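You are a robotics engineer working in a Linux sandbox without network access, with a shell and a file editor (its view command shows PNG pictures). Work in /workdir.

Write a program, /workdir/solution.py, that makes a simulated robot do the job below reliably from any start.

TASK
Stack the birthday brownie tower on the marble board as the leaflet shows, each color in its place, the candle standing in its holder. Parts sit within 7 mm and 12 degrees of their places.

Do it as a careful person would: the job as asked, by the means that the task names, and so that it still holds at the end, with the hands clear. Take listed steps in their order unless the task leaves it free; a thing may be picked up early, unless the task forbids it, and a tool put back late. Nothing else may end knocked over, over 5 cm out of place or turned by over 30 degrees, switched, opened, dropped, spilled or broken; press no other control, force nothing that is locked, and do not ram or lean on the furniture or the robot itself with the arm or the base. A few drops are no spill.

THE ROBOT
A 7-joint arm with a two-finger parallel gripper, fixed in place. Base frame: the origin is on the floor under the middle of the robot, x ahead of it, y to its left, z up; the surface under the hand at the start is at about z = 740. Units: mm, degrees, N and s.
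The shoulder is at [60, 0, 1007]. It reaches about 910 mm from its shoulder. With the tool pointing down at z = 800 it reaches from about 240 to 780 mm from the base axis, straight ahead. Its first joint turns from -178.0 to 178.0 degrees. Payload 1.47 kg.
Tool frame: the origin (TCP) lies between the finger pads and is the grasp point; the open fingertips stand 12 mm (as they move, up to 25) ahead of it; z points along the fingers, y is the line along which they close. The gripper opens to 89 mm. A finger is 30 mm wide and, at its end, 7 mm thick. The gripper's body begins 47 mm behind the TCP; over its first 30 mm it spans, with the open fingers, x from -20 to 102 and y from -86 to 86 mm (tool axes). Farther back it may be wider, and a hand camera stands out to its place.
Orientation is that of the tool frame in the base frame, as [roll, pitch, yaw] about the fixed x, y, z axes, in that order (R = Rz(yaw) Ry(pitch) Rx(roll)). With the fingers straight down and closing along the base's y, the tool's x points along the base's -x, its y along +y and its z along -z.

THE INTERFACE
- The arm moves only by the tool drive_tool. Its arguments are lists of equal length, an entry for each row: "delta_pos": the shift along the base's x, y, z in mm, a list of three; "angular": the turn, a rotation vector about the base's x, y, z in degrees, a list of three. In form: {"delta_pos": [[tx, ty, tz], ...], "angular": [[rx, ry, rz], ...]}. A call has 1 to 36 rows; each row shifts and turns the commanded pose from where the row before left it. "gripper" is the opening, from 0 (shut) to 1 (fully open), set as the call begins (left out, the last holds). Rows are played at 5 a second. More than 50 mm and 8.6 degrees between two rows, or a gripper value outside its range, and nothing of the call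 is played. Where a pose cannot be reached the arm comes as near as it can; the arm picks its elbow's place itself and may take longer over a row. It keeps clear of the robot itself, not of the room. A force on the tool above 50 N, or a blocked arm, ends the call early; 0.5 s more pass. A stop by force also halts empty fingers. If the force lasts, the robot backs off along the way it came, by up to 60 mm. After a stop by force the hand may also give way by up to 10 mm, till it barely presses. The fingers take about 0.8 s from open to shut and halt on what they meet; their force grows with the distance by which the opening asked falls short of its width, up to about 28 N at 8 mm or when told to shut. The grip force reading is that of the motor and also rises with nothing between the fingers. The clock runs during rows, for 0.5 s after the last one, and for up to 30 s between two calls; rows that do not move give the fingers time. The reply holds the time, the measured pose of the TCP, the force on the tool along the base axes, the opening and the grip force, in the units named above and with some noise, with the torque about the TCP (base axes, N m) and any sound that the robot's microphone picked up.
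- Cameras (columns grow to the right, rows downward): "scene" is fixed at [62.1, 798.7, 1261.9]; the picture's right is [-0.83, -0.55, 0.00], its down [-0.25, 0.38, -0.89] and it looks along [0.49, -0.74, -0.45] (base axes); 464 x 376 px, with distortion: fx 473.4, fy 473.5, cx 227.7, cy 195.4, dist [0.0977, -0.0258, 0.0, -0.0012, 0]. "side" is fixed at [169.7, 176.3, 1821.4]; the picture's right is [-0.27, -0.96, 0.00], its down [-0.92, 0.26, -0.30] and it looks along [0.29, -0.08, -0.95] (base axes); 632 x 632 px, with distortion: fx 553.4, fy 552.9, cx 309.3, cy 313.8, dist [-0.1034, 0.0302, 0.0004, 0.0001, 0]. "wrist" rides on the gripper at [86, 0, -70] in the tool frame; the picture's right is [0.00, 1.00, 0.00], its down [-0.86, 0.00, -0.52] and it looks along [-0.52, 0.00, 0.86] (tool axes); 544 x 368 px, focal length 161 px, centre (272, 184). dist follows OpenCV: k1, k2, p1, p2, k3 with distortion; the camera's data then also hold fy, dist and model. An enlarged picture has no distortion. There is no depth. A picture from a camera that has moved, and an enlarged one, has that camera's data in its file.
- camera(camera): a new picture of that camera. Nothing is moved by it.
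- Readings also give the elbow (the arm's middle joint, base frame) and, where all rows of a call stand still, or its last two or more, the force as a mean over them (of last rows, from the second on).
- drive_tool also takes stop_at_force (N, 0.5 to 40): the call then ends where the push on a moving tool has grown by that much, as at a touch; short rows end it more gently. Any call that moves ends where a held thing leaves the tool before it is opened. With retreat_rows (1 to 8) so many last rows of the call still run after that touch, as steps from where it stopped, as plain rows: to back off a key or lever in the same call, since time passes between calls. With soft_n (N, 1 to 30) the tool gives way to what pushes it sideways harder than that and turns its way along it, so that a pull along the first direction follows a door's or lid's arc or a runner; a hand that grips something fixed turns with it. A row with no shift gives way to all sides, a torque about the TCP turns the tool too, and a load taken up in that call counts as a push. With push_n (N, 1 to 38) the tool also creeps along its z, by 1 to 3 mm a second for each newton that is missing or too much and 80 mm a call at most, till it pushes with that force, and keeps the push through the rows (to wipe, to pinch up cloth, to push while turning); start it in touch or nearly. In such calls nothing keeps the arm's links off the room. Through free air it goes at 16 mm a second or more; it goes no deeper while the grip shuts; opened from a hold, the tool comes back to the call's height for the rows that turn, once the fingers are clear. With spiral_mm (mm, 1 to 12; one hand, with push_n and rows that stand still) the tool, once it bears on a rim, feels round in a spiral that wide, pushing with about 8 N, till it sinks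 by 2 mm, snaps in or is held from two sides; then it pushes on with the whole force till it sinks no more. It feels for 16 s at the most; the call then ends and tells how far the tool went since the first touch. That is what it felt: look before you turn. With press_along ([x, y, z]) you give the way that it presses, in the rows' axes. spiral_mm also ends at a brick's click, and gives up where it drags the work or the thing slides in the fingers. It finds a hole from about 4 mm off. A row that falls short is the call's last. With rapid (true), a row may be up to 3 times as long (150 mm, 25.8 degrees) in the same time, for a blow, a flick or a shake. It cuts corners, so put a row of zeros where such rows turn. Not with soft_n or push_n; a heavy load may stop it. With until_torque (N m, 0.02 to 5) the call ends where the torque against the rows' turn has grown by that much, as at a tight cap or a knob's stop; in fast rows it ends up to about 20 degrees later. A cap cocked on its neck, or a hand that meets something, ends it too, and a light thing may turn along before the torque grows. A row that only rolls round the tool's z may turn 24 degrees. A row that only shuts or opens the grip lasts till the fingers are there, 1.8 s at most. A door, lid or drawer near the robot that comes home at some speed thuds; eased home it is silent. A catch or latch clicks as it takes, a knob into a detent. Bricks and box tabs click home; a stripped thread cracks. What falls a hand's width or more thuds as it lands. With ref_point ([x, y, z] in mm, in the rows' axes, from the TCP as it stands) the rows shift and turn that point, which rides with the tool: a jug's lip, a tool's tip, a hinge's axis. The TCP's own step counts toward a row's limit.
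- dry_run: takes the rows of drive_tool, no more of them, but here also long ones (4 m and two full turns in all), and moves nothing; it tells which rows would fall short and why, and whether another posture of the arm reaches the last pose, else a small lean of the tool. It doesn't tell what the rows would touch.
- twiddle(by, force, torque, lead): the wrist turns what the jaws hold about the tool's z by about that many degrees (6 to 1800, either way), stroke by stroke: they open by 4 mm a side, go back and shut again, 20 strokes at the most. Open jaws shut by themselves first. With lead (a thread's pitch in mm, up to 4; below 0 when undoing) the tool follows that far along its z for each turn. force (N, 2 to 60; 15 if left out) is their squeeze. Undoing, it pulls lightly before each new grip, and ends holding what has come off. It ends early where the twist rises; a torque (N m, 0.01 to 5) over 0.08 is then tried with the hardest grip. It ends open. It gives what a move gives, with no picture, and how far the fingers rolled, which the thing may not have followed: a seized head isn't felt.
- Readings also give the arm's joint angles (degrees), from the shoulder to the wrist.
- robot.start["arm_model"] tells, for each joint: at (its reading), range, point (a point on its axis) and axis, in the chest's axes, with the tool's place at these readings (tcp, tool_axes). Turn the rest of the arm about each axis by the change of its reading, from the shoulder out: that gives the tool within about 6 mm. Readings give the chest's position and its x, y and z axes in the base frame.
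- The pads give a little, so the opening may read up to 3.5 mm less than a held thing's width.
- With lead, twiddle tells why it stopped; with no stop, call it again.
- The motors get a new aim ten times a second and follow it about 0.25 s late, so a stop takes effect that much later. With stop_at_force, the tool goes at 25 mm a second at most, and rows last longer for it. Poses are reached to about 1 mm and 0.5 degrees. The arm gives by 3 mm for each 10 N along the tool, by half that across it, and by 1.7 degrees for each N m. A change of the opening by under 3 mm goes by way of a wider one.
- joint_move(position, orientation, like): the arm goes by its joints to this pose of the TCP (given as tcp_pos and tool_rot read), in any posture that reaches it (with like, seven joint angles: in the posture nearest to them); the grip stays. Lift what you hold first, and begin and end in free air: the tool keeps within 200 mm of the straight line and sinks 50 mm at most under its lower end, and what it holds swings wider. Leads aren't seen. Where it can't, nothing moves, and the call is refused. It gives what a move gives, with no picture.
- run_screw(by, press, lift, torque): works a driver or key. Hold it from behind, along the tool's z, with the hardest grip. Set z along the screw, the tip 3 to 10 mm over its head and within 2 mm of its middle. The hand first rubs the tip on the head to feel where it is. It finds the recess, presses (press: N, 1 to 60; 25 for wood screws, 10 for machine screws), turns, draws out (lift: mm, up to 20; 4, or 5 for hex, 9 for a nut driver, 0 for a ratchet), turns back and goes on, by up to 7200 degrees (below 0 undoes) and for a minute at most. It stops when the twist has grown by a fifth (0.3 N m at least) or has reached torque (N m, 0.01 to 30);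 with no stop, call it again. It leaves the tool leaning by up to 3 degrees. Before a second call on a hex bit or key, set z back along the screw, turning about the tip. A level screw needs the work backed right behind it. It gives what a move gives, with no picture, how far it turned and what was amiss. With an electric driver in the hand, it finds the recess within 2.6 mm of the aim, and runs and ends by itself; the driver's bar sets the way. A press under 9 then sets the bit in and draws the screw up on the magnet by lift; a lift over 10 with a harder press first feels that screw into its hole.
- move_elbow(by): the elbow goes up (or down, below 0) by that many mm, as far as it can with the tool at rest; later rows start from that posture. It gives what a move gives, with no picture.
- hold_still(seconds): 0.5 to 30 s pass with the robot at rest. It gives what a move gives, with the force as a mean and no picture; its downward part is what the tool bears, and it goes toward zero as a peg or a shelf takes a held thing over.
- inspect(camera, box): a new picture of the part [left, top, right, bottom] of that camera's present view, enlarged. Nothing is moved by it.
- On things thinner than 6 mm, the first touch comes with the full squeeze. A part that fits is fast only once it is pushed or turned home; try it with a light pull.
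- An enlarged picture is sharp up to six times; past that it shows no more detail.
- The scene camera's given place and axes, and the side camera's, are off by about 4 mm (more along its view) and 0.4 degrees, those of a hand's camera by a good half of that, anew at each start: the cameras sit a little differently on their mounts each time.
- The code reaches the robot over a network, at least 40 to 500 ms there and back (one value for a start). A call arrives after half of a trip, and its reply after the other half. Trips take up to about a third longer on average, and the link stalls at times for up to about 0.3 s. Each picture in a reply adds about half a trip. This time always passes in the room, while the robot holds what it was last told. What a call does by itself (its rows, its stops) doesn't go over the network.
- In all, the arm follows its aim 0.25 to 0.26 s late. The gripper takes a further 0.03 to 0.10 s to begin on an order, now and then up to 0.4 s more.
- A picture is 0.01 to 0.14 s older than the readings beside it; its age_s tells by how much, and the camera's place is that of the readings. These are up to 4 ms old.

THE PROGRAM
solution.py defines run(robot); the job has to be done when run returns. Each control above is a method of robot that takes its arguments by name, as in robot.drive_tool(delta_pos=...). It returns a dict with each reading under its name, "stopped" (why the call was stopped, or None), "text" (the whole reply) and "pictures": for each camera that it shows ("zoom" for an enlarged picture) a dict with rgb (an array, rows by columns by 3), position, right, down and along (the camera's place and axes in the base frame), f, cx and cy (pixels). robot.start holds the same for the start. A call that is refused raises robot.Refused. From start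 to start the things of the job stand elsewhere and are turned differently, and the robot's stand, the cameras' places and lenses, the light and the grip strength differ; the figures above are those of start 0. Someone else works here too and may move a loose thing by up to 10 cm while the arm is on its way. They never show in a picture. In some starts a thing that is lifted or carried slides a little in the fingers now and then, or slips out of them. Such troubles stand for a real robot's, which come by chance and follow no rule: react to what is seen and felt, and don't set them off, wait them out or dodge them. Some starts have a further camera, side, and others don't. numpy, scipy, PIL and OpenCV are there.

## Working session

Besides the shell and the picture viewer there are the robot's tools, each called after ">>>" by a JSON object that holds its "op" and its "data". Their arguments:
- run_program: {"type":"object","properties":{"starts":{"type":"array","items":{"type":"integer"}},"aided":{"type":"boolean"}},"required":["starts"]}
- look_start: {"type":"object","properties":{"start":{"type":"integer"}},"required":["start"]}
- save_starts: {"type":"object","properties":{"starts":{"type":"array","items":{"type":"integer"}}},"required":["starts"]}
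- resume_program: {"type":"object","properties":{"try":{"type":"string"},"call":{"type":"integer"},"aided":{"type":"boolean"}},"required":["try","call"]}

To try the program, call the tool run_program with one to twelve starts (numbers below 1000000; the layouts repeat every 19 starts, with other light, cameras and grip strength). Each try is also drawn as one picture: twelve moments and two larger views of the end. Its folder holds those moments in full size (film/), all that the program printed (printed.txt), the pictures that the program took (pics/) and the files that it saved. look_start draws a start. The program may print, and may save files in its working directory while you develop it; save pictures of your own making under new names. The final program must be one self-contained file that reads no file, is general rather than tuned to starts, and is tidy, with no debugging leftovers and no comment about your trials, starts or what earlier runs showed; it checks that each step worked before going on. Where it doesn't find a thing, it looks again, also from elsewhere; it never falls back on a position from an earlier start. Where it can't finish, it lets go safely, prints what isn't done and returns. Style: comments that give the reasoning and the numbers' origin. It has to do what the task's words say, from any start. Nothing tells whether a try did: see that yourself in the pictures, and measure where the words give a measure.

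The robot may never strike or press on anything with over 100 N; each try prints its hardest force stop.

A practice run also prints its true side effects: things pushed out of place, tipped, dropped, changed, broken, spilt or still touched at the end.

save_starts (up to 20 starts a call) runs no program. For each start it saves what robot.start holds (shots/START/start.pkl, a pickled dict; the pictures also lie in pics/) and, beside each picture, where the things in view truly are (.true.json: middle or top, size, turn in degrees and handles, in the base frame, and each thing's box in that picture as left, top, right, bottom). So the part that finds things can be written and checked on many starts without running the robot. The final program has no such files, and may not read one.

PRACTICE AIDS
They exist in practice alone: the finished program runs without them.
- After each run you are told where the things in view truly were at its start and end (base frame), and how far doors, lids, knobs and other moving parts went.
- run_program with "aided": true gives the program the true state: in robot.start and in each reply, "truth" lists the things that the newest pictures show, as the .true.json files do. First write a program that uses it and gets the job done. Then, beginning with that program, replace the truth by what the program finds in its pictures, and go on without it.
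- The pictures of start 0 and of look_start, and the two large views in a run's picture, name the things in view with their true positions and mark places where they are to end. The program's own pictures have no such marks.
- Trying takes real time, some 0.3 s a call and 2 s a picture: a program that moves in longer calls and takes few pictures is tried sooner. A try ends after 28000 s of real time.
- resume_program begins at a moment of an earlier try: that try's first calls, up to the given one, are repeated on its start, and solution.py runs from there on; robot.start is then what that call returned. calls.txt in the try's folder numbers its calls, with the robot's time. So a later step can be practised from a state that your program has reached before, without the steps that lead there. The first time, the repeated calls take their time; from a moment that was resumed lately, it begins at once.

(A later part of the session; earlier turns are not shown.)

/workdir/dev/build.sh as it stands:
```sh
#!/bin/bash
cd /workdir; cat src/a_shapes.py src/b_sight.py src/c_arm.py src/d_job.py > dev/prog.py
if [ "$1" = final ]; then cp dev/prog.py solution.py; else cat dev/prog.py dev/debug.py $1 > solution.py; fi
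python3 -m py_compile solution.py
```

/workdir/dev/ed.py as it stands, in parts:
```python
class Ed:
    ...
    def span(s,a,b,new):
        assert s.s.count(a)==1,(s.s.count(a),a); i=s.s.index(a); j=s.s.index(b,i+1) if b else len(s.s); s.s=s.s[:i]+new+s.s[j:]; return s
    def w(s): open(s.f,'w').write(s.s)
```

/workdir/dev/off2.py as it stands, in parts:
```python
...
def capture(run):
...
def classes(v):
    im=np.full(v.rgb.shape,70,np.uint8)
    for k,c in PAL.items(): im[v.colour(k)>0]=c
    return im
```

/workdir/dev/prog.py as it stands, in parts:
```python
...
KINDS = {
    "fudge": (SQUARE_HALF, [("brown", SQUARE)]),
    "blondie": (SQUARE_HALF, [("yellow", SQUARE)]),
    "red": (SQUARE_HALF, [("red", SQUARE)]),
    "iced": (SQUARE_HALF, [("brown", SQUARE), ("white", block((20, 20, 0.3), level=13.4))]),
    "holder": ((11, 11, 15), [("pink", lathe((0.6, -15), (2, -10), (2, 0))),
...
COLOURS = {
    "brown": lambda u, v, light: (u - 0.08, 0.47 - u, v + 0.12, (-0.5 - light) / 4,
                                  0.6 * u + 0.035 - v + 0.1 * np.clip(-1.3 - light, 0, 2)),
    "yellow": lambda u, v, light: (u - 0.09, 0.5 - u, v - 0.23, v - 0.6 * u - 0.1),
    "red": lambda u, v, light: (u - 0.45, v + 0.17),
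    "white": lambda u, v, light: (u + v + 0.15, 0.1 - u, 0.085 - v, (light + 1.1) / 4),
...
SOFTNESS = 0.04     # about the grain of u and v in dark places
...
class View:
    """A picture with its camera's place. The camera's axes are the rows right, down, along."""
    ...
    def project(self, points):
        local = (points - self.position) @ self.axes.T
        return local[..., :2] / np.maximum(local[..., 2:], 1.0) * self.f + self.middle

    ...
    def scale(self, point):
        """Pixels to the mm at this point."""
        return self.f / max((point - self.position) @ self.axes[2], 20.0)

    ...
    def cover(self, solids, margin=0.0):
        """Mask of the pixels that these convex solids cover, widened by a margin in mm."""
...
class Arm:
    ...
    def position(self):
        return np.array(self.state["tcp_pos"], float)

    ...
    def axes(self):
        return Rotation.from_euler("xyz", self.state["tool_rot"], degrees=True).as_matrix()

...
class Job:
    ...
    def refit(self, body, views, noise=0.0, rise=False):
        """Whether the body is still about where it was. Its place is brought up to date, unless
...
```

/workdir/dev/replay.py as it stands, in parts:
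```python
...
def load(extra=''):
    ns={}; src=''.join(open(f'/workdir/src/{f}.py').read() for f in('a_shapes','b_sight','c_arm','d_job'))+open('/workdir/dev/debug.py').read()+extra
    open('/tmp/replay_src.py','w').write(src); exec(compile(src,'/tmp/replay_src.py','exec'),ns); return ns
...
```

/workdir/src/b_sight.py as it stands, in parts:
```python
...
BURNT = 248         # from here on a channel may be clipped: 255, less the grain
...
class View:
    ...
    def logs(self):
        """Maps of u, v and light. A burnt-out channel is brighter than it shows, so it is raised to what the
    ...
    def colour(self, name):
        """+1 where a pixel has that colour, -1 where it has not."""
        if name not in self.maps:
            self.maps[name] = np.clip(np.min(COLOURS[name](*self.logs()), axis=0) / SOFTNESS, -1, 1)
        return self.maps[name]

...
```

```bash
cd /workdir && cat > /tmp/v1.py <<'E'
import sys,pickle,io,contextlib; sys.path.insert(0,'/workdir/dev')
import numpy as np,cv2
from off2 import capture,classes
with contextlib.redirect_stdout(io.StringIO()): ns,job,V,F=capture('040_start209')
print(job.arm.white)
keys=sorted(V); print(keys[:30])
ims=[]
for k in keys[7:12]:
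    v=V[k]; ims.append(np.hstack([v.raw,classes(v)]))
cv2.imwrite('/tmp/m.png',np.vstack(ims[2:5])[...,::-1])
E
time python3 /tmp/v1.py
```

```text
{'wrist': array([406.21756836, 381.0635939 , 341.09594788]), 'scene': array([209.1405 , 198.53726, 178.67126], dtype=float32)}
[3, 4, 6, 8, 10, 12, 14, 18, 20, 22, 24, 26, 28, 30, 33, 40, 46, 49, 52, 55, 58, 61, 64, 67, 74, 79, 82, 89, 94, 97]
real	2m22.285s
user	2m21.594s
sys	0m0.695s
```

View /tmp/m.png

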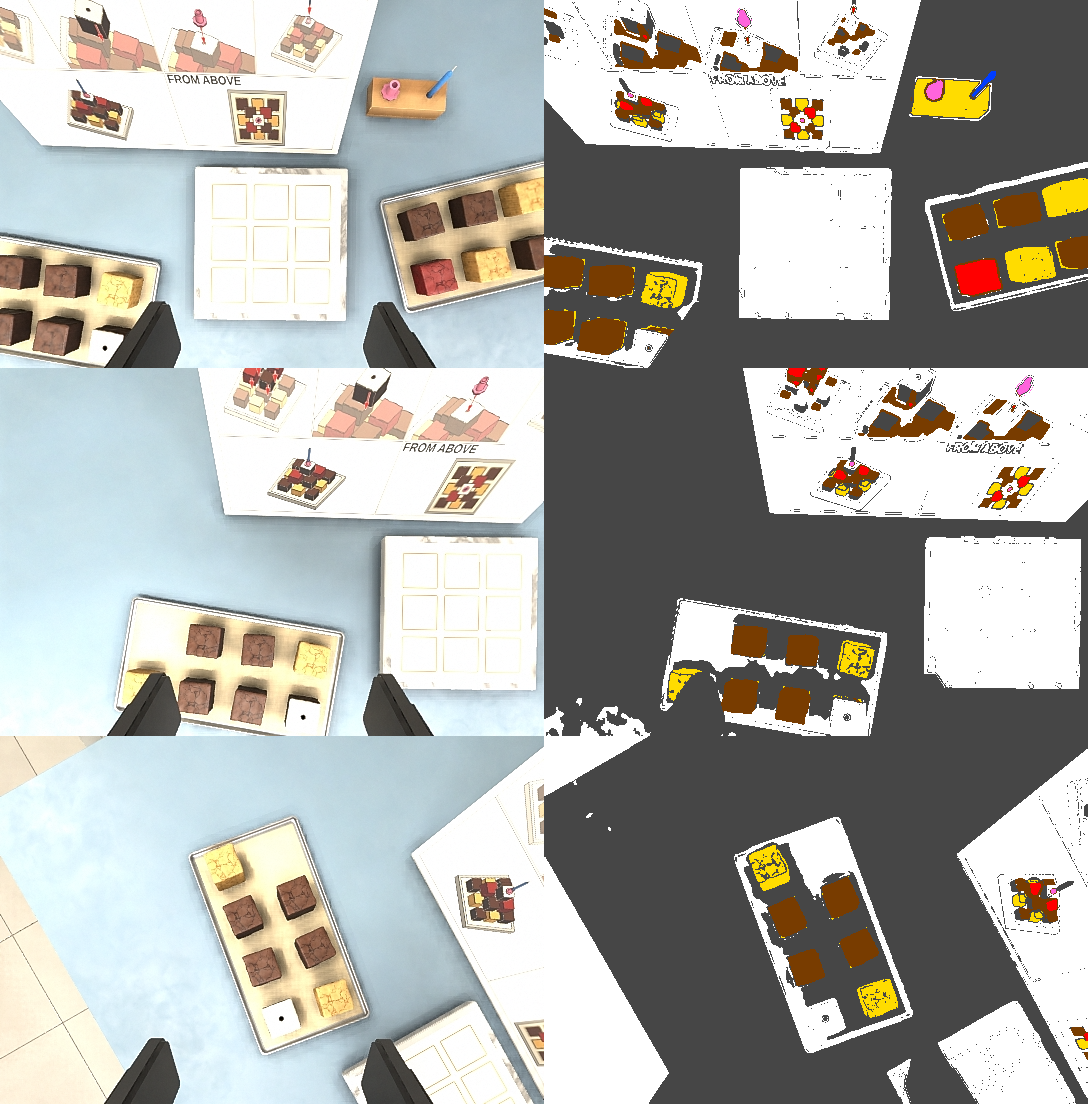

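```bash
cd /workdir && cat > dev/cache.py <<'E'
"""python3 dev/cache.py RUNS: stores each run's views and fits as plain data in /tmp/cache/RUN.pkl; get(run, ns) rebuilds them with the present sources"""
import sys,os,io,contextlib,pickle,numpy as np; sys.path.insert(0,'/workdir/dev')
def store(run):
    from off2 import capture
    with contextlib.redirect_stdout(io.StringIO()): ns,job,V,F=capture(run)
    views={id(v):{k:x for k,x in vars(v).items() if k not in('maps','rgb')} for v in list(V.values())+[v for f in F for v in f['v']]}
    d=dict(views=views,V={k:id(v) for k,v in V.items()},white=job.arm.white,
           F=[{**f,'v':[id(v) for v in f['v']],'g':[vars(x) for x in f['g']],'o':[vars(x) for x in f['o']],'b':vars(f['b'])} for f in F])
    os.makedirs('/tmp/cache',exist_ok=True); pickle.dump(d,open(f'/tmp/cache/{run}.pkl','wb')); return run
def get(run,ns,level=0):
    d=pickle.load(open(f'/tmp/cache/{run}.pkl','rb')); cv2=ns['cv2']; View=ns['View']
    def nb(x):
        n=ns['Body'](x['kind'],x['centre']); vars(n).update(x); return n
    W=d['white']['wrist']; g=level/W[0] if level else 1; views={}
    for k,x in d['views'].items():
        n=View.__new__(View); vars(n).update(x); n.maps={}
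        n.scene=n.position[2]>1150 and abs(n.position[1])>400
        raw=n.raw.astype(np.float32) if n.scene or g==1 else np.minimum(n.raw*np.float32(g),254.5)
        n.rgb=cv2.GaussianBlur(raw,(0,0),.8); n.white=d['white']['scene'] if n.scene else W*g; views[k]=n
    F=[{**f,'v':[views[k] for k in f['v']],'g':[nb(x) for x in f['g']],'o':[nb(x) for x in f['o']],'b':nb(f['b'])} for f in d['F']]
    V={k:views[i] for k,i in d['V'].items()}
    if level:
        board=[f['b'] for f in F if f['b'].kind=='board' and f['who']=='board_stays'][0]
        white=min((ns['paper_colour'](V[k],board) for k in sorted(V)[2:7]),key=sum)
        for v in views.values():
            if not v.scene: v.white=white
    return V,F
if __name__=='__main__':
    from multiprocessing import Pool
    with Pool(2) as p:
        for r in p.imap(store,sys.argv[1:]): print(r,flush=True)
E
nproc; time python3 dev/cache.py 040_start209 040_start313 026_start166 026_start167 026_start169 026_start170 025_start156 032_start202
```

```text
2
040_start209
040_start313
026_start166
026_start167
026_start169
026_start170
025_start156
032_start202
real	2m20.584s
user	4m19.031s
sys	0m3.467s
```

```bash
cd /workdir && cat > /tmp/v2.py <<'E'
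import sys; sys.path.insert(0,'/workdir/dev')
import numpy as np,cv2
from replay import load
from cache import get
ns=load(); V,F=get('040_start209',ns)
P=np.array([445,220,772.])
rows=[]
for k in sorted(V):
    v=V[k]
    if v.scene: continue
    p=v.project(P)
    if 20<p[0]<524 and 20<p[1]<348 and (P-v.position)@v.axes[2]>50 and k<300:
        s=v.scale(P); r=int(70*s)
        M=np.float32([[100/r,0,100-p[0]*100/r],[0,100/r,100-p[1]*100/r]])
        raw=cv2.warpAffine(v.raw,M,(200,200))
        b=cv2.warpAffine(v.rgb,M,(200,200))>248
        cl=np.zeros((200,200,3),np.uint8)+60
        cl[b[...,0]]=(255,0,0); cl[b[...,1]]=(255,255,0); cl[b[...,2]]=(255,255,255)
        cv2.putText(raw,str(k),(4,16),0,.55,(255,0,0),2)
        rows.append(np.vstack([raw,cl]))
print(len(rows))
rows=rows[:18]
while len(rows)%6: rows.append(rows[0]*0)
cv2.imwrite('/tmp/m.png',np.vstack([np.hstack(rows[i:i+6]) for i in range(0,len(rows),6)])[...,::-1])
E
python3 /tmp/v2.py; sed -n 340,356p runs/040_start209/trace.txt
```

```text
14
[210 t=331]    fit refit fudge [582.7, 1.9, 772.8] yaw -1.0 lean 0.0 m 0.99 s 0.99 d [0.0, -0.1, 0.0] err [-0.3, -0.1, 0.8] -0.0 tilt 0
[210 t=331]    fit refit blondie [639.7, -1.2, 772.8] yaw -1.9 lean 0.0 m 0.99 s 0.97 d [-0.1, -0.2, 0.0] err [-0.3, -1.2, 0.8] -0.9 tilt 0
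[210 t=331]    fit refit blondie [524.4, 3.2, 772.8] yaw -2.6 lean 0.0 m 0.96 s 0.91 d [0.0, -0.1, 0.0] err [0.4, 1.2, 0.8] -0.6 tilt 0
[210 t=331]    fit refit blondie [584.6, 59.2, 772.8] yaw 89.0 lean 0.0 m 0.95 s 0.91 d [-0.2, -0.2, 0.0] err [0.6, 0.2, 0.8] 1.0 tilt 0
[210 t=331]    fit refit blondie [581.8, -56.3, 772.8] yaw 87.4 lean 0.0 m 0.97 s 0.97 d [-0.1, -0.1, 0.0] err [-1.2, -0.3, 0.8] -0.6 tilt 0
[210 t=331]    fit refit fudge [646.2, 57.3, 772.8] yaw 87.4 lean 0.0 m 0.97 s 0.94 d [-0.3, -0.2, 0.0] err [1.2, -0.7, 0.8] -0.6 tilt 0
[210 t=331]    fit refit fudge [641.8, -56.5, 772.8] yaw 88.4 lean 0.0 m 0.97 s 0.94 d [-0.1, 0.1, 0.0] err [-1.2, -0.5, 0.8] -0.6 tilt 0
[210 t=331]    fit refit fudge [529.9, 61.0, 772.8] yaw -1.9 lean 0.0 m 0.93 s 0.94 d [0.5, 0.6, 0.0] err [0.9, 1.0, 0.8] 0.1 tilt 0
[210 t=331]    fit refit fudge [521.5, -53.0, 772.8] yaw 88.6 lean 0.0 m 0.93 s 0.94 d [-0.2, -0.2, 0.0] err [-1.5, 1.0, 0.8] -0.4 tilt 0
[210 t=331] fill 9
[210 t=331] fetch
[211 t=331]    j drive_tool [574, -359, 817] [180, 0, 12] [-33, 40, -2, 86, 2, 54, -48]
[213 t=336]    fit refit fudge [631.3, -350.0, 737.5] yaw 10.5 lean 0.0 m 0.00 s 0.00 d [56.8, 9.6, -21.3] err [32.3, -71.0, -20.5] 1.5 tilt 0
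[213 t=336] !! fetch the fudge is no longer where it was
[213 t=336] !! fill the fudge is no longer where it was
[213 t=336] withdraw
[215 t=339] go_home
```

View /tmp/m.png

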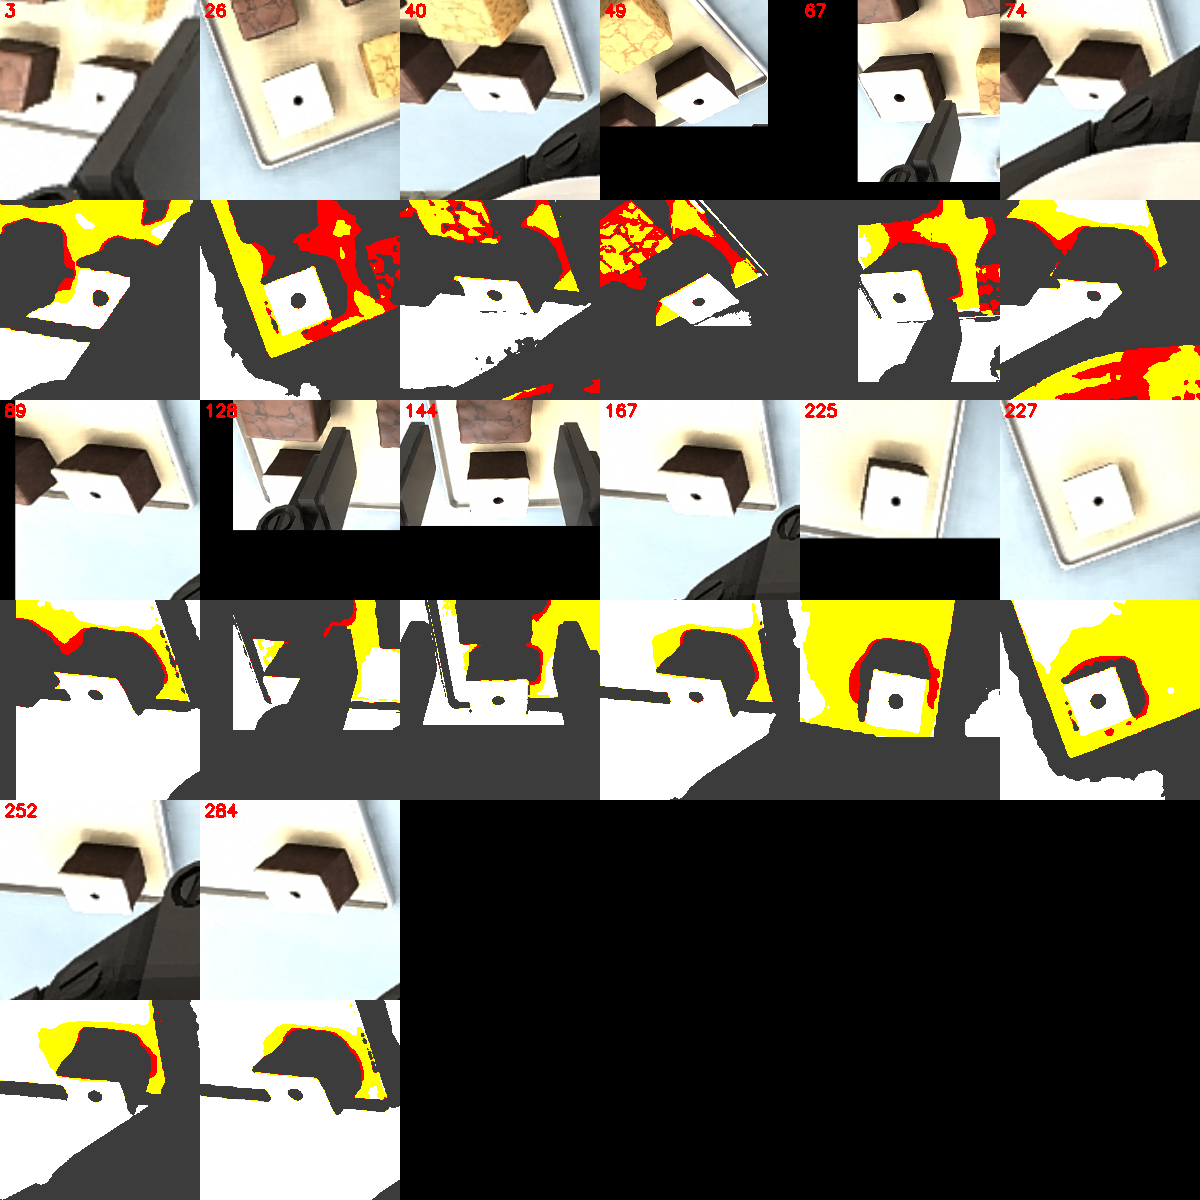

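```bash
cd /workdir && cat dev/ed.py && cat > /tmp/e.py <<'E'
import sys; sys.path.insert(0,'/workdir/dev')
from ed import Ed
Ed('b_sight').span('''    def logs(self):''','''    def colour(self, name):''','''    def logs(self):
        """Maps of u, v and light. A burnt-out channel is brighter than it shows, so it is raised to what the
        others suggest: all that is so bright is white, pink (u = -2 v) or yellowish (u = v / 2), and it
        is at least as yellow as parchment if it lacks a fifth of the paper's blue."""
        red, green, blue = np.moveaxis(np.log((self.rgb + 4) / (self.white + 4)), 2, 0).astype(np.float32)
        burnt = self.rgb > BURNT
        creamy = ~burnt[..., 2] & (blue < np.log(0.8))
        np.maximum(green, blue + 0.15 * creamy, out=green, where=burnt[..., 1])
        v = green - blue
        np.maximum(red, green + np.maximum(v / 2, -2 * v), out=red, where=burnt[..., 0])
        return red - green, v, red

''').w()
E
python3 /tmp/e.py; sed -n '/def logs/,/def cover/p' src/b_sight.py
cat > /tmp/v3.py <<'E'
import sys,itertools; sys.path.insert(0,'/workdir/dev')
import numpy as np,cv2
from replay import load
from cache import get
from off2 import classes
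ns=load(); V,F=get('040_start209',ns)
for call in (26,227,400):
    f=[f for f in F if f['who']=='search' and f['b'].kind=='iced' and f['call']>=call][0]
    print(f['call'],len(f['v']))
    for p in itertools.islice(ns['peaks'](f['v'],{'brown','white'},f['o'],30,740+np.arange(16,110,14)),10):
        p[2]=758.8
        b=ns['_fit']([ns['Body']('iced',p,ns['turn']([0,0,y])) for y in (0,30,60)],f['v'],f['o'],f['fr'],margin=40)
        print('  ',p,b.centre.round(1),round(b.yaw,1),round(b.match,2),round(b.seen,2))
f=[f for f in F if f['who']=='search' and f['b'].kind=='iced' and f['call']>=227][0]
cv2.imwrite('/tmp/m.png',np.vstack([np.hstack([v.raw,classes(v)]) for v in f['v'][2:5]])[...,::-1])
E
dev/build.sh; python3 /tmp/v3.py
```

```text
class Ed:
    def __init__(s,f): s.f=f'/workdir/src/{f}.py' if '/' not in f else f; s.s=open(s.f).read()
    def r(s,a,b):
        assert s.s.count(a)==1,(s.s.count(a),a); s.s=s.s.replace(a,b); return s
    def span(s,a,b,new):
        assert s.s.count(a)==1,(s.s.count(a),a); i=s.s.index(a); j=s.s.index(b,i+1) if b else len(s.s); s.s=s.s[:i]+new+s.s[j:]; return s
    def w(s): open(s.f,'w').write(s.s)
    def logs(self):
        """Maps of u, v and light. A burnt-out channel is brighter than it shows, so it is raised to what the
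        others suggest: all that is so bright is white, pink (u = -2 v) or yellowish (u = v / 2), and it
        is at least as yellow as parchment if it lacks a fifth of the paper's blue."""
        red, green, blue = np.moveaxis(np.log((self.rgb + 4) / (self.white + 4)), 2, 0).astype(np.float32)
        burnt = self.rgb > BURNT
        creamy = ~burnt[..., 2] & (blue < np.log(0.8))
        np.maximum(green, blue + 0.15 * creamy, out=green, where=burnt[..., 1])
        v = green - blue
        np.maximum(red, green + np.maximum(v / 2, -2 * v), out=red, where=burnt[..., 0])
        return red - green, v, red

    def colour(self, name):
        """+1 where a pixel has that colour, -1 where it has not."""
        if name not in self.maps:
            self.maps[name] = np.clip(np.min(COLOURS[name](*self.logs()), axis=0) / SOFTNESS, -1, 1)
        return self.maps[name]

    def cover(self, solids, margin=0.0):
26 7
   [447.  223.  758.8] [445.5 222.7 758.8] -10.0 0.8 0.88
   [423.  241.  758.8] [445.9 222.1 758.8] -10.1 0.8 0.87
   [465.  199.  758.8] [445.7 222.  758.8] -10.6 0.8 0.88
   [555.  391.  758.8] [552.6 415.6 758.8] 5.8 0.34 1.03
   [429.  199.  758.8] [445.7 222.1 758.8] -9.6 0.81 0.84
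   [549.  424.  758.8] [552.9 417.3 758.8] 6.1 0.34 0.99
   [ 996.  -578.   758.8] [1007.3 -574.6  758.8] 48.3 0.37 0.75
   [ 999.  -548.   758.8] [1007.5 -547.4  758.8] 47.2 0.38 0.75
   [ 999.  -518.   758.8] [1007.4 -518.4  758.8] 50.0 0.39 0.75
   [ 999.  -461.   758.8] [1008.1 -462.   758.8] 57.2 0.4 0.76
227 7
   [543.  361.  758.8] [544.  349.4 758.8] -0.6 0.45 0.97
   [447.  292.  758.8] [447.4 288.6 758.8] 65.3 0.55 0.98
   [549.  331.  758.8] [543.7 348.6 758.8] -0.8 0.46 0.99
   [447.  226.  758.8] [445.9 222.4 758.8] -10.9 0.82 0.88
   [477.  286.  758.8] [454.  287.8 758.8] 2.1 0.53 1.0
   [573.  358.  758.8] [543.1 348.5 758.8] -0.4 0.45 0.95
   [549.  238.  758.8] [545.9 236.5 758.8] -0.4 0.32 0.98
   [555.  301.  758.8] [544.5 342.3 758.8] -0.8 0.45 1.01
   [525.  310.  758.8] [543.  346.4 758.8] -4.2 0.46 1.04
   [549.  268.  758.8] [550.6 271.6 758.8] -1.0 0.32 0.98
419 7
   [546.  343.  758.8] [527.7 329.6 758.8] 4.2 0.47 1.0
   [525.  298.  758.8] [508.1 296.6 758.8] 15.2 0.5 1.02
   [450.  289.  758.8] [459.2 291.5 758.8] 10.5 0.53 1.01
   [459.  319.  758.8] [470.  309.2 758.8] 59.0 0.5 1.01
   [468.  349.  758.8] [477.3 336.6 758.8] 4.1 0.5 1.0
   [480.  292.  758.8] [482.1 292.8 758.8] 7.8 0.53 1.0
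   [489.  322.  758.8] [490.1 317.  758.8] 10.3 0.5 0.99
   [513.  343.  758.8] [507.2 332.1 758.8] -0.8 0.5 0.99
   [507.  274.  758.8] [504.4 284.6 758.8] 6.0 0.54 1.01
   [492.  367.  758.8] [493.2 341.7 758.8] 20.3 0.48 0.98
```

View /tmp/m.png

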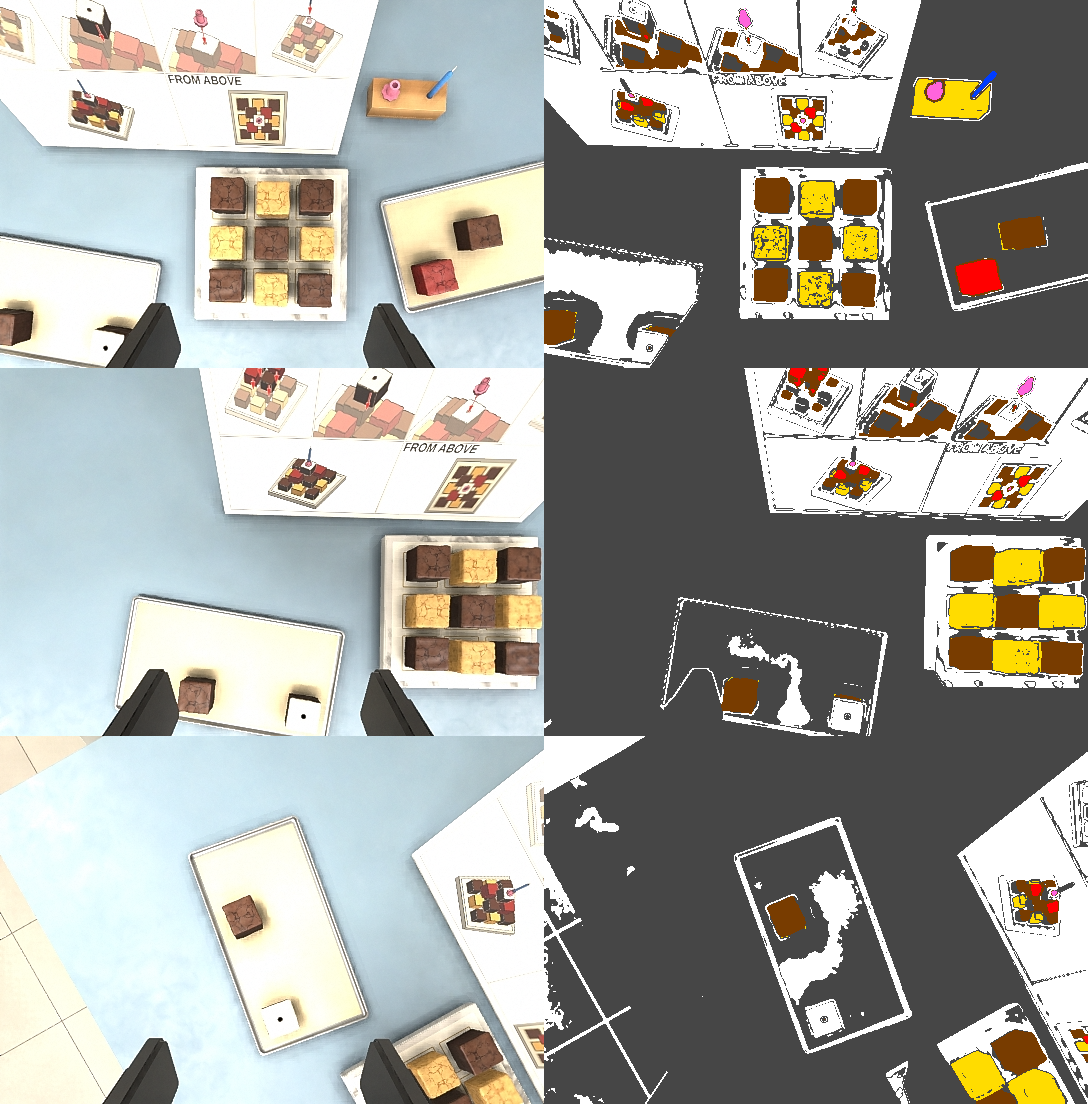

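```bash
cd /workdir && cat > /tmp/e.py <<'E'
import sys; sys.path.insert(0,'/workdir/dev')
from ed import Ed
Ed('b_sight').r('''        # Rays through like things in a row also meet in the air, so the lower place counts more.
        layers.append(cv2.blur(total / len(views), (width, width)) * (1 - 0.001 * (level - levels[0])))
''','''        # A patch counts for more than an expanse of 100 mm, such as glare. Rays through like things
        # in a row also meet in the air, so the lower place counts more.
        contrast = cv2.blur(total, (width, width)) - 0.7 * cv2.blur(total, (33, 33))
        layers.append(contrast / len(views) * (1 - 0.001 * (level - levels[0])))
''').w()
E
python3 /tmp/e.py; dev/build.sh
cat > /tmp/v3.py <<'E'
import sys,itertools; sys.path.insert(0,'/workdir/dev')
import numpy as np,cv2
from replay import load
from cache import get
ns=load(); V,F=get('040_start209',ns)
seen=set()
for f in F:
    if f['who']=='search' and f['b'].kind=='iced' and f['call'] not in seen:
        seen.add(f['call'])
        P=list(itertools.islice(ns['peaks'](f['v'],{'brown','white'},f['o'],30,740+np.arange(16,110,14)),40))
        print(f['call'],len(f['v']),[i for i,p in enumerate(P) if np.hypot(p[0]-445,p[1]-220)<15],end=' | ')
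E
python3 /tmp/v3.py
```

```text
26 7 [0] | 30 7 [0] | 227 7 [2] | 231 7 [2] | 332 7 [2] | 336 7 [2] | 361 7 [0] | 365 7 [0] | 390 7 [2] | 394 7 [2] | 419 7 [0] | 423 7 [0] | 448 7 [0] | 452 7 [0] | 477 7 [0] | 481 7 [0] | 506 7 [1] | 510 7 [1] | 535 7 [1] | 539 7 [1] | 564 7 [0] | 568 7 [0] | 593 7 [2] | 597 7 [2] | 622 7 [0] | 626 7 [0] | 
```

>>> {"op": "run_program", "data": {"starts": [209], "aided": true}}

```text
start 209: the program ran to its end; ended at 871 s after 511 calls; force stops 0; side effects: none; picture: runs/041_start209/film.png
truly, at the start (base frame, mm): marble board middle [584.0, 3.0, 749.0], turned -91.0 degrees; fudge brownie middle [457.0, 292.0, 758.0], turned -101.0 degrees; blondie middle [648.0, -344.0, 758.0], turned -76.0 degrees; blondie middle [482.0, 436.0, 758.0], turned -98.0 degrees; blondie middle [557.0, -291.0, 758.0], turned -79.0 degrees; blondie middle [520.0, 208.0, 758.0], turned -103.0 degrees; fudge brownie middle [613.0, -202.0, 758.0], turned -73.0 degrees; fudge brownie middle [545.0, 351.0, 758.0], turned -98.0 degrees; fudge brownie middle [574.0, -362.0, 758.0], turned -76.0 degrees; fudge brownie middle [470.0, 364.0, 758.0], turned -96.0 degrees; red velvet square middle [591.0, -433.0, 758.0], turned -76.0 degrees; fudge brownie middle [532.0, 280.0, 758.0], turned -95.0 degrees; fudge brownie middle [630.0, -273.0, 758.0], turned -79.0 degrees; red velvet square middle [539.0, -220.0, 758.0], turned -76.0 degrees; iced square middle [445.0, 220.0, 758.0], turned -100.0 degrees; candle holder middle [788.0, -157.0, 762.0], turned -93.0 degrees
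truly, at the end (base frame, mm): marble board middle [584.0, 3.0, 749.0], turned -91.0 degrees; fudge brownie middle [641.0, -58.0, 772.0], turned 180.0 degrees; blondie middle [583.0, 57.0, 772.0], turned -1.0 degrees; blondie middle [583.0, -54.0, 772.0], turned -90.0 degrees; blondie middle [525.0, 2.0, 772.0], turned -90.0 degrees; blondie middle [638.0, 3.0, 772.0], turned -90.0 degrees; fudge brownie middle [584.0, 2.0, 772.0], turned -91.0 degrees; fudge brownie middle [527.0, -57.0, 772.0], turned -90.0 degrees; fudge brownie middle [439.0, -240.0, 754.0], turned -90.0 degrees; fudge brownie middle [613.0, 30.0, 800.0], turned -91.0 degrees; red velvet square middle [591.0, -433.0, 758.0], turned -76.0 degrees; fudge brownie middle [644.0, 60.0, 772.0], turned -90.0 degrees; fudge brownie middle [527.0, 62.0, 772.0], turned -90.0 degrees; red velvet square middle [612.0, -27.0, 800.0], turned 0.0 degrees; iced square middle [445.0, 220.0, 758.0], turned -100.0 degrees; candle holder middle [788.0, -157.0, 762.0], turned -93.0 degrees
Looking again (Mishap): the views of the board disagree
Looking again (Mishap): the views of the board disagree
Looking again (Mishap): the views of the board disagree
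Looking again (Mishap): stopped in row 8: the held thing left the tool; the commanded pose is now the measured one
Looking again (Mishap): the board is no longer where it was
Looking again (Mishap): the board is no longer where it was
Looking again (Mishap): the board is no longer where it was
Looking again (Mishap): the board is no longer where it was
Looking again (Mishap): the board is no longer where it was
Looking again (Mishap): the board is no longer where it was
Looking again (Mishap): the board is no longer where it was
Looking again (Mishap): the board is no longer where it was
Looking again (Mishap): the board is no longer where it was
Not done: fudge square at (-0.5, -0.5) of layer 2; red square at (-0.5, 0.5) of layer 2; iced square at (0, 0) of layer 3; holder; candle
off: 1.0 3.2 2.8 3.6 0.0 2.3 3.2 1.4 4.1 1.0 1.0 48.5 81.3 267.0/9deg 271.3
calls 510 t 870 cpu 90
```

```bash
cd /workdir && grep -n "board_stays\|spot_board\|find_board\|follow_board\|!! set\|calibrate" runs/041_start209/trace.txt | cut -c1-190 | head -60
```

```text
2:[1 t=4] calibrate
3:[1 t=4] spot_board
5:[4 t=6]    fit find_board board [582.9, 4.8, 749.0] yaw -0.4 lean 0.0 m 0.87 s 0.93 d [0.9, -1.2, 0.0] err [-1.1, 1.8, 0.0] 0.6 tilt 0
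11:[14 t=23] !! calibrate the views of the board disagree
16:[18 t=33] calibrate
17:[18 t=33] spot_board
19:[21 t=35]    fit find_board board [584.2, 4.3, 749.0] yaw -0.5 lean 0.0 m 0.78 s 0.86 d [2.2, -1.7, 0.0] err [0.2, 1.3, 0.0] 0.5 tilt 0
25:[31 t=52] !! calibrate the views of the board disagree
30:[35 t=63] calibrate
31:[35 t=63] spot_board
33:[38 t=65]    fit find_board board [584.1, 3.4, 749.0] yaw -0.5 lean 0.0 m 0.76 s 0.86 d [2.1, -2.6, 0.0] err [0.1, 0.4, 0.0] 0.5 tilt 0
39:[48 t=82] !! calibrate the views of the board disagree
44:[52 t=92] calibrate
45:[52 t=92] spot_board
47:[55 t=95]    fit find_board board [583.9, 4.0, 749.0] yaw -0.4 lean 0.0 m 0.75 s 0.85 d [1.9, -2.0, 0.0] err [-0.1, 1.0, 0.0] 0.6 tilt 0
63:[77 t=137]    fit board_stays board [582.6, 3.1, 749.7] yaw -0.6 lean 0.0 m 0.81 s 0.88 d [-1.2, 0.5, 0.0] err [-1.4, 0.1, 0.7] 0.4 tilt 0
152:[91 t=167]    fit board_stays board [583.9, 3.7, 749.7] yaw -0.1 lean 0.0 m 0.86 s 0.66 d [0.1, 1.1, 0.0] err [-0.1, 0.7, 0.7] 0.9 tilt 0
161:[98 t=178]    fit board_stays board [582.5, 2.6, 749.7] yaw -0.7 lean 0.0 m 0.86 s 0.86 d [-1.3, 0.0, 0.0] err [-1.5, -0.4, 0.7] 0.3 tilt 0
173:[108 t=191]    fit board_stays board [578.4, 3.5, 749.7] yaw -0.7 lean 0.0 m 0.79 s 0.56 d [-5.4, 0.9, 0.0] err [-5.6, 0.5, 0.7] 0.3 tilt 0
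192:[124 t=214]    fit board_stays board [587.4, 2.6, 749.7] yaw -0.1 lean 0.0 m 0.78 s 0.31 d [3.6, 0.0, 0.0] err [3.4, -0.4, 0.7] 0.9 tilt 0
210:[140 t=238]    fit board_stays board [584.3, 0.3, 749.7] yaw -0.5 lean 0.0 m 0.85 s 0.55 d [0.5, -2.3, 0.0] err [0.3, -2.7, 0.7] 0.5 tilt 0
238:[169 t=283]    fit board_stays board [582.4, 2.7, 749.7] yaw -0.5 lean 0.0 m 0.77 s 0.70 d [-1.4, 0.1, 0.0] err [-1.6, -0.3, 0.7] 0.5 tilt 0
262:[175 t=296]    fit board_stays board [582.3, 2.2, 749.7] yaw -0.6 lean 0.0 m 0.79 s 0.72 d [-1.5, -0.4, 0.0] err [-1.7, -0.8, 0.7] 0.4 tilt 0
283:[194 t=322]    fit board_stays board [583.9, 6.5, 749.7] yaw -1.1 lean 0.0 m 0.66 s 0.20 d [0.1, 3.9, 0.0] err [-0.1, 3.5, 0.7] -0.1 tilt 0
301:[212 t=348]    fit board_stays board [584.8, -0.2, 749.7] yaw -0.1 lean 0.0 m 0.84 s 0.46 d [1.0, -2.8, 0.0] err [0.8, -3.2, 0.7] 0.9 tilt 0
319:[228 t=372]    fit board_stays board [578.4, 3.3, 749.7] yaw -0.7 lean 0.0 m 0.68 s 0.35 d [-5.4, 0.7, 0.0] err [-5.6, 0.3, 0.7] 0.3 tilt 0
335:[244 t=394]    fit board_stays board [588.0, 0.8, 749.7] yaw -0.3 lean 0.0 m 0.66 s 0.21 d [4.2, -1.7, 0.0] err [4.0, -2.2, 0.7] 0.7 tilt 0
352:[259 t=416]    fit board_stays board [586.7, 3.9, 749.7] yaw -1.8 lean 0.0 m 0.67 s 0.17 d [2.9, 1.3, 0.0] err [2.7, 0.9, 0.7] -0.8 tilt 0
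361:[266 t=427]    fit board_stays board [582.6, 2.7, 749.7] yaw -0.5 lean 0.0 m 0.68 s 0.45 d [-1.2, 0.1, 0.0] err [-1.4, -0.3, 0.7] 0.5 tilt 0
379:[276 t=441]    fit board_stays board [582.4, 4.9, 749.7] yaw -0.6 lean 0.0 m 0.76 s 0.35 d [-1.4, 2.3, 0.0] err [-1.6, 1.9, 0.7] 0.4 tilt 0
395:[293 t=466]    fit board_stays board [583.7, 2.8, 749.7] yaw -0.8 lean 0.0 m 0.66 s 0.16 d [-0.1, 0.2, 0.0] err [-0.3, -0.2, 0.7] 0.2 tilt 0
412:[310 t=492]    fit board_stays board [585.8, 2.9, 749.7] yaw -1.6 lean 0.0 m 0.58 s 0.12 d [2.0, 0.3, 0.0] err [1.8, -0.1, 0.7] -0.6 tilt 0
424:[324 t=515]    fit board_stays board [581.7, 2.3, 749.7] yaw -0.4 lean 0.0 m 0.68 s 0.36 d [-2.1, -0.3, 0.0] err [-2.3, -0.7, 0.7] 0.6 tilt 0
465:[330 t=534]    fit board_stays board [582.0, 3.0, 749.7] yaw -0.4 lean 0.0 m 0.71 s 0.32 d [-1.8, 0.4, 0.0] err [-2.0, -0.0, 0.7] 0.6 tilt 0
479:[333 t=536]    fit board_stays board [585.6, 3.3, 749.7] yaw -1.0 lean 0.0 m 0.60 s 0.12 d [1.8, 0.7, 0.0] err [1.6, 0.3, 0.7] -0.0 tilt 0
491:[347 t=559]    fit board_stays board [582.0, 2.0, 749.7] yaw -0.4 lean 0.0 m 0.67 s 0.36 d [-1.8, -0.5, 0.0] err [-2.0, -1.0, 0.7] 0.6 tilt 0
531:[353 t=577]    fit board_stays board [581.6, 1.9, 749.7] yaw 0.2 lean 0.0 m 0.68 s 0.32 d [-2.2, -0.6, 0.0] err [-2.4, -1.1, 0.7] 1.2 tilt 0
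545:[356 t=580]    fit board_stays board [585.2, 2.1, 749.7] yaw -1.5 lean 0.0 m 0.56 s 0.12 d [1.4, -0.5, 0.0] err [1.2, -0.9, 0.7] -0.5 tilt 0
557:[370 t=602]    fit board_stays board [581.9, 2.5, 749.7] yaw -0.4 lean 0.0 m 0.69 s 0.36 d [-1.9, -0.0, 0.0] err [-2.1, -0.5, 0.7] 0.6 tilt 0
597:[376 t=621]    fit board_stays board [581.8, 2.9, 749.7] yaw -0.3 lean 0.0 m 0.67 s 0.33 d [-2.0, 0.4, 0.0] err [-2.2, -0.1, 0.7] 0.7 tilt 0
611:[379 t=624]    fit board_stays board [584.4, 3.1, 749.7] yaw -1.4 lean 0.0 m 0.59 s 0.12 d [0.6, 0.5, 0.0] err [0.4, 0.1, 0.7] -0.4 tilt 0
623:[393 t=646]    fit board_stays board [581.9, 2.7, 749.7] yaw -0.4 lean 0.0 m 0.68 s 0.36 d [-1.9, 0.1, 0.0] err [-2.1, -0.3, 0.7] 0.6 tilt 0
663:[399 t=665]    fit board_stays board [581.9, 2.3, 749.7] yaw -0.3 lean 0.0 m 0.67 s 0.32 d [-1.9, -0.2, 0.0] err [-2.1, -0.7, 0.7] 0.7 tilt 0
677:[402 t=668]    fit board_stays board [585.3, 2.9, 749.7] yaw -1.5 lean 0.0 m 0.55 s 0.13 d [1.5, 0.3, 0.0] err [1.3, -0.1, 0.7] -0.5 tilt 0
689:[416 t=690]    fit board_stays board [582.1, 2.7, 749.7] yaw -0.6 lean 0.0 m 0.68 s 0.37 d [-1.7, 0.1, 0.0] err [-1.9, -0.3, 0.7] 0.4 tilt 0
729:[422 t=708]    fit board_stays board [581.5, 2.7, 749.7] yaw -0.3 lean 0.0 m 0.68 s 0.32 d [-2.3, 0.1, 0.0] err [-2.5, -0.3, 0.7] 0.7 tilt 0
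743:[425 t=711]    fit board_stays board [583.7, 2.7, 749.7] yaw -1.1 lean 0.0 m 0.56 s 0.13 d [-0.1, 0.2, 0.0] err [-0.3, -0.3, 0.7] -0.1 tilt 0
755:[439 t=733]    fit board_stays board [581.9, 2.0, 749.7] yaw -0.4 lean 0.0 m 0.66 s 0.36 d [-1.9, -0.6, 0.0] err [-2.1, -1.0, 0.7] 0.6 tilt 0
795:[445 t=753]    fit board_stays board [581.8, 2.1, 749.7] yaw -0.4 lean 0.0 m 0.67 s 0.32 d [-2.0, -0.4, 0.0] err [-2.2, -0.9, 0.7] 0.6 tilt 0
809:[448 t=756]    fit board_stays board [585.5, 3.4, 749.7] yaw -0.9 lean 0.0 m 0.58 s 0.12 d [1.7, 0.9, 0.0] err [1.5, 0.4, 0.7] 0.1 tilt 0
821:[462 t=778]    fit board_stays board [582.0, 2.1, 749.7] yaw -0.4 lean 0.0 m 0.66 s 0.36 d [-1.8, -0.4, 0.0] err [-2.0, -0.9, 0.7] 0.6 tilt 0
861:[468 t=798]    fit board_stays board [581.9, 2.6, 749.7] yaw -0.2 lean 0.0 m 0.68 s 0.32 d [-1.9, 0.1, 0.0] err [-2.1, -0.4, 0.7] 0.8 tilt 0
875:[471 t=801]    fit board_stays board [584.5, 2.3, 749.7] yaw -1.3 lean 0.0 m 0.60 s 0.12 d [0.7, -0.3, 0.0] err [0.5, -0.7, 0.7] -0.3 tilt 0
887:[485 t=823]    fit board_stays board [581.7, 2.7, 749.7] yaw -0.4 lean 0.0 m 0.68 s 0.37 d [-2.0, 0.1, 0.0] err [-2.3, -0.3, 0.7] 0.6 tilt 0
927:[491 t=843]    fit board_stays board [581.6, 2.4, 749.7] yaw -0.4 lean 0.0 m 0.67 s 0.33 d [-2.2, -0.2, 0.0] err [-2.4, -0.6, 0.7] 0.6 tilt 0
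941:[494 t=846]    fit board_stays board [585.4, 1.7, 749.7] yaw -0.8 lean 0.0 m 0.57 s 0.12 d [1.6, -0.9, 0.0] err [1.4, -1.3, 0.7] 0.2 tilt 0
```

```bash
cd /workdir && time python3 dev/cache.py 041_start209
```

```text
041_start209
real	1m37.075s
user	1m36.497s
sys	0m0.589s
```

```bash
cd /workdir && cat > /tmp/e.py <<'E'
import sys; sys.path.insert(0,'/workdir/dev')
from ed import Ed
Ed('b_sight').span('''    def logs(self):''','''    def cover(self, solids''','''    def logs(self):
        """Maps of u, v and light. A burnt-out channel is brighter than it shows, so it is raised to what the
        others suggest: all that is so bright is white, yellow (u = v / 2) or pink (u = -2 v)."""
        red, green, blue = np.moveaxis(np.log((self.rgb + 4) / (self.white + 4)), 2, 0).astype(np.float32)
        burnt = self.rgb > BURNT
        np.maximum(green, blue, out=green, where=burnt[..., 1])
        v = green - blue
        np.maximum(red, green + np.maximum(v / 2, -2 * v), out=red, where=burnt[..., 0])
        return red - green, v, red

    def colour(self, name):
        """+1 where a pixel has that colour, -1 where it has not, 0 where that can't be told."""
        if name not in self.maps:
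            votes = np.clip(np.min(COLOURS[name](*self.logs()), axis=0) / SOFTNESS, -1, 1)
            # With green burnt out, parchment and shaded white look alike: both lack a fifth of the paper's blue.
            creamy = (self.rgb[..., 1] > BURNT) & (self.rgb[..., 2] < min(BURNT, 0.8 * self.white[2]))
            self.maps[name] = np.where(creamy & (votes > 0) & (name == "white"), 0, votes)
        return self.maps[name]

''').w()
E
python3 /tmp/e.py; dev/build.sh
grep -h "fit board_stays" runs/02[0-9]_*/trace.txt runs/03[0-3]_*/trace.txt | awk '{for(i=1;i<=NF;i++) if($i=="m") print $(i+1), $(i+3)}' | sort -n | awk '{a[NR]=$0} END{print NR; for(i=1;i<=12;i++) print a[i]; print "p5",a[int(NR*.05)],"med",a[int(NR/2)]}'
grep -l "board is no longer" runs/*/printed.txt
```

```text
879
0.65 0.11
0.68 0.12
0.69 0.12
0.69 0.13
0.70 0.11
0.70 0.11
0.70 0.12
0.70 0.16
0.70 0.18
0.70 0.21
0.71 0.12
0.71 0.13
p5 0.76 0.15 med 0.92 0.38
runs/009_start0/printed.txt
runs/010_start14/printed.txt
runs/041_start209/printed.txt
```

```bash
cd /workdir && cat > dev/refit.py <<'E'
"""python3 dev/refit.py LEVEL KINDS RUNS: redoes cached fits with the present sources"""
import sys,numpy as np; sys.path.insert(0,'/workdir/dev')
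from multiprocessing import Pool
LEVEL=float(sys.argv[1]); KINDS=sys.argv[2].split(',')
def one(run):
    from replay import load
    from cache import get
    ns=load(); V,F=get(run,ns,LEVEL); R=[]
    for f in F:
        if f['b'].kind not in KINDS or f['who'] in('find_board','locate_board'): continue
        if f['who']=='search' and f['b'].match<0.7: continue
        n=ns['_fit'](f['g'],f['v'],f['o'],f['fr'],**f['k'])
        R.append((run,f['call'],f['who']+('/s' if f['v'][0].scene else ''),n.kind,np.linalg.norm(n.centre-f['b'].centre),n.match,f['b'].match,n.seen,f['b'].seen))
    return R
if __name__=='__main__':
    with Pool(2) as p: A=sum(p.map(one,sys.argv[3:],1),[])
    G={}
    for r in A:
        if r[6]>0.5 and r[8]>0.05: G.setdefault((r[2],r[3]),[]).append(r)
    for k,R in sorted(G.items()):
        d=np.array([r[4:] for r in R]); w=min(R,key=lambda r:r[5]); x=max(R,key=lambda r:r[4])
        print('%-14s %-8s n%3d shift med %.1f max %4.1f (%s@%d) match med %.2f (was %.2f) min %.2f (was %.2f %s@%d) seen min %.2f'%(*k,len(R),np.median(d[:,0]),d[:,0].max(),x[0][-3:],x[1],np.median(d[:,1]),np.median(d[:,2]),w[5],w[6],w[0][-3:],w[1],d[:,3].min()))
E
time python3 dev/refit.py 0 board,iced,leaflet,holder,candle,hole 040_start209 041_start209 040_start313; python3 /tmp/v3.py
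```

```text
board_stays    board    n103 shift med 0.2 max  1.7 (209@367) match med 0.77 (was 0.77) min 0.60 (was 0.55 209@402) seen min 0.11
examine        candle   n  6 shift med 0.0 max  0.0 (313@299) match med 0.87 (was 0.87) min 0.83 (was 0.83 313@299) seen min 0.86
examine        holder   n  4 shift med 0.0 max  0.0 (313@261) match med 0.92 (was 0.92) min 0.92 (was 0.92 313@288) seen min 0.96
examine        iced     n  1 shift med 51.6 max 51.6 (209@347) match med 0.47 (was 0.59) min 0.47 (was 0.59 209@347) seen min 1.26
find_hole      hole     n  2 shift med 0.0 max  0.0 (313@272) match med 0.94 (was 0.94) min 0.93 (was 0.93 313@310) seen min 0.83
find_leaflet   leaflet  n 24 shift med 1.9 max  3.0 (209@535) match med 0.81 (was 0.82) min 0.80 (was 0.82 209@361) seen min 0.12
measure_load   candle   n  2 shift med 0.1 max  0.1 (313@313) match med 0.91 (was 0.92) min 0.91 (was 0.92 313@313) seen min 0.44
measure_load   holder   n  2 shift med 0.1 max  0.1 (313@273) match med 0.88 (was 0.88) min 0.88 (was 0.88 313@273) seen min 0.36
measure_load   iced     n  1 shift med 0.3 max  0.3 (313@245) match med 0.95 (was 0.96) min 0.95 (was 0.96 313@245) seen min 0.69
measure_pin    holder   n  4 shift med 3.1 max  5.5 (313@311) match med 0.91 (was 0.93) min 0.91 (was 0.92 313@313) seen min 0.94
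measure_pin    iced     n  4 shift med 3.2 max  5.8 (313@273) match med 0.96 (was 0.96) min 0.96 (was 0.95 313@275) seen min 0.83
refit          candle   n  1 shift med 0.0 max  0.0 (313@302) match med 0.86 (was 0.86) min 0.86 (was 0.86 313@302) seen min 0.88
refit          holder   n  2 shift med 0.0 max  0.0 (313@264) match med 0.86 (was 0.86) min 0.84 (was 0.84 313@310) seen min 1.00
refit          iced     n 14 shift med 0.3 max  2.2 (209@324) match med 0.85 (was 0.87) min 0.75 (was 0.72 209@144) seen min 0.50
search         iced     n 25 shift med 1.2 max  1.7 (209@30) match med 0.80 (was 0.75) min 0.74 (was 0.75 209@416) seen min 0.83
26 7 [0] | 30 7 [0] | 227 7 [2] | 231 7 [2] | 332 7 [2] | 336 7 [2] | 361 7 [0] | 365 7 [0] | 390 7 [2] | 394 7 [2] | 419 7 [0] | 423 7 [0] | 448 7 [0] | 452 7 [0] | 477 7 [0] | 481 7 [0] | 506 7 [1] | 510 7 [1] | 535 7 [1] | 539 7 [1] | 564 7 [0] | 568 7 [0] | 593 7 [2] | 597 7 [2] | 622 7 [0] | 626 7 [0] | 
real	0m15.612s
user	0m23.242s
sys	0m2.263s
```

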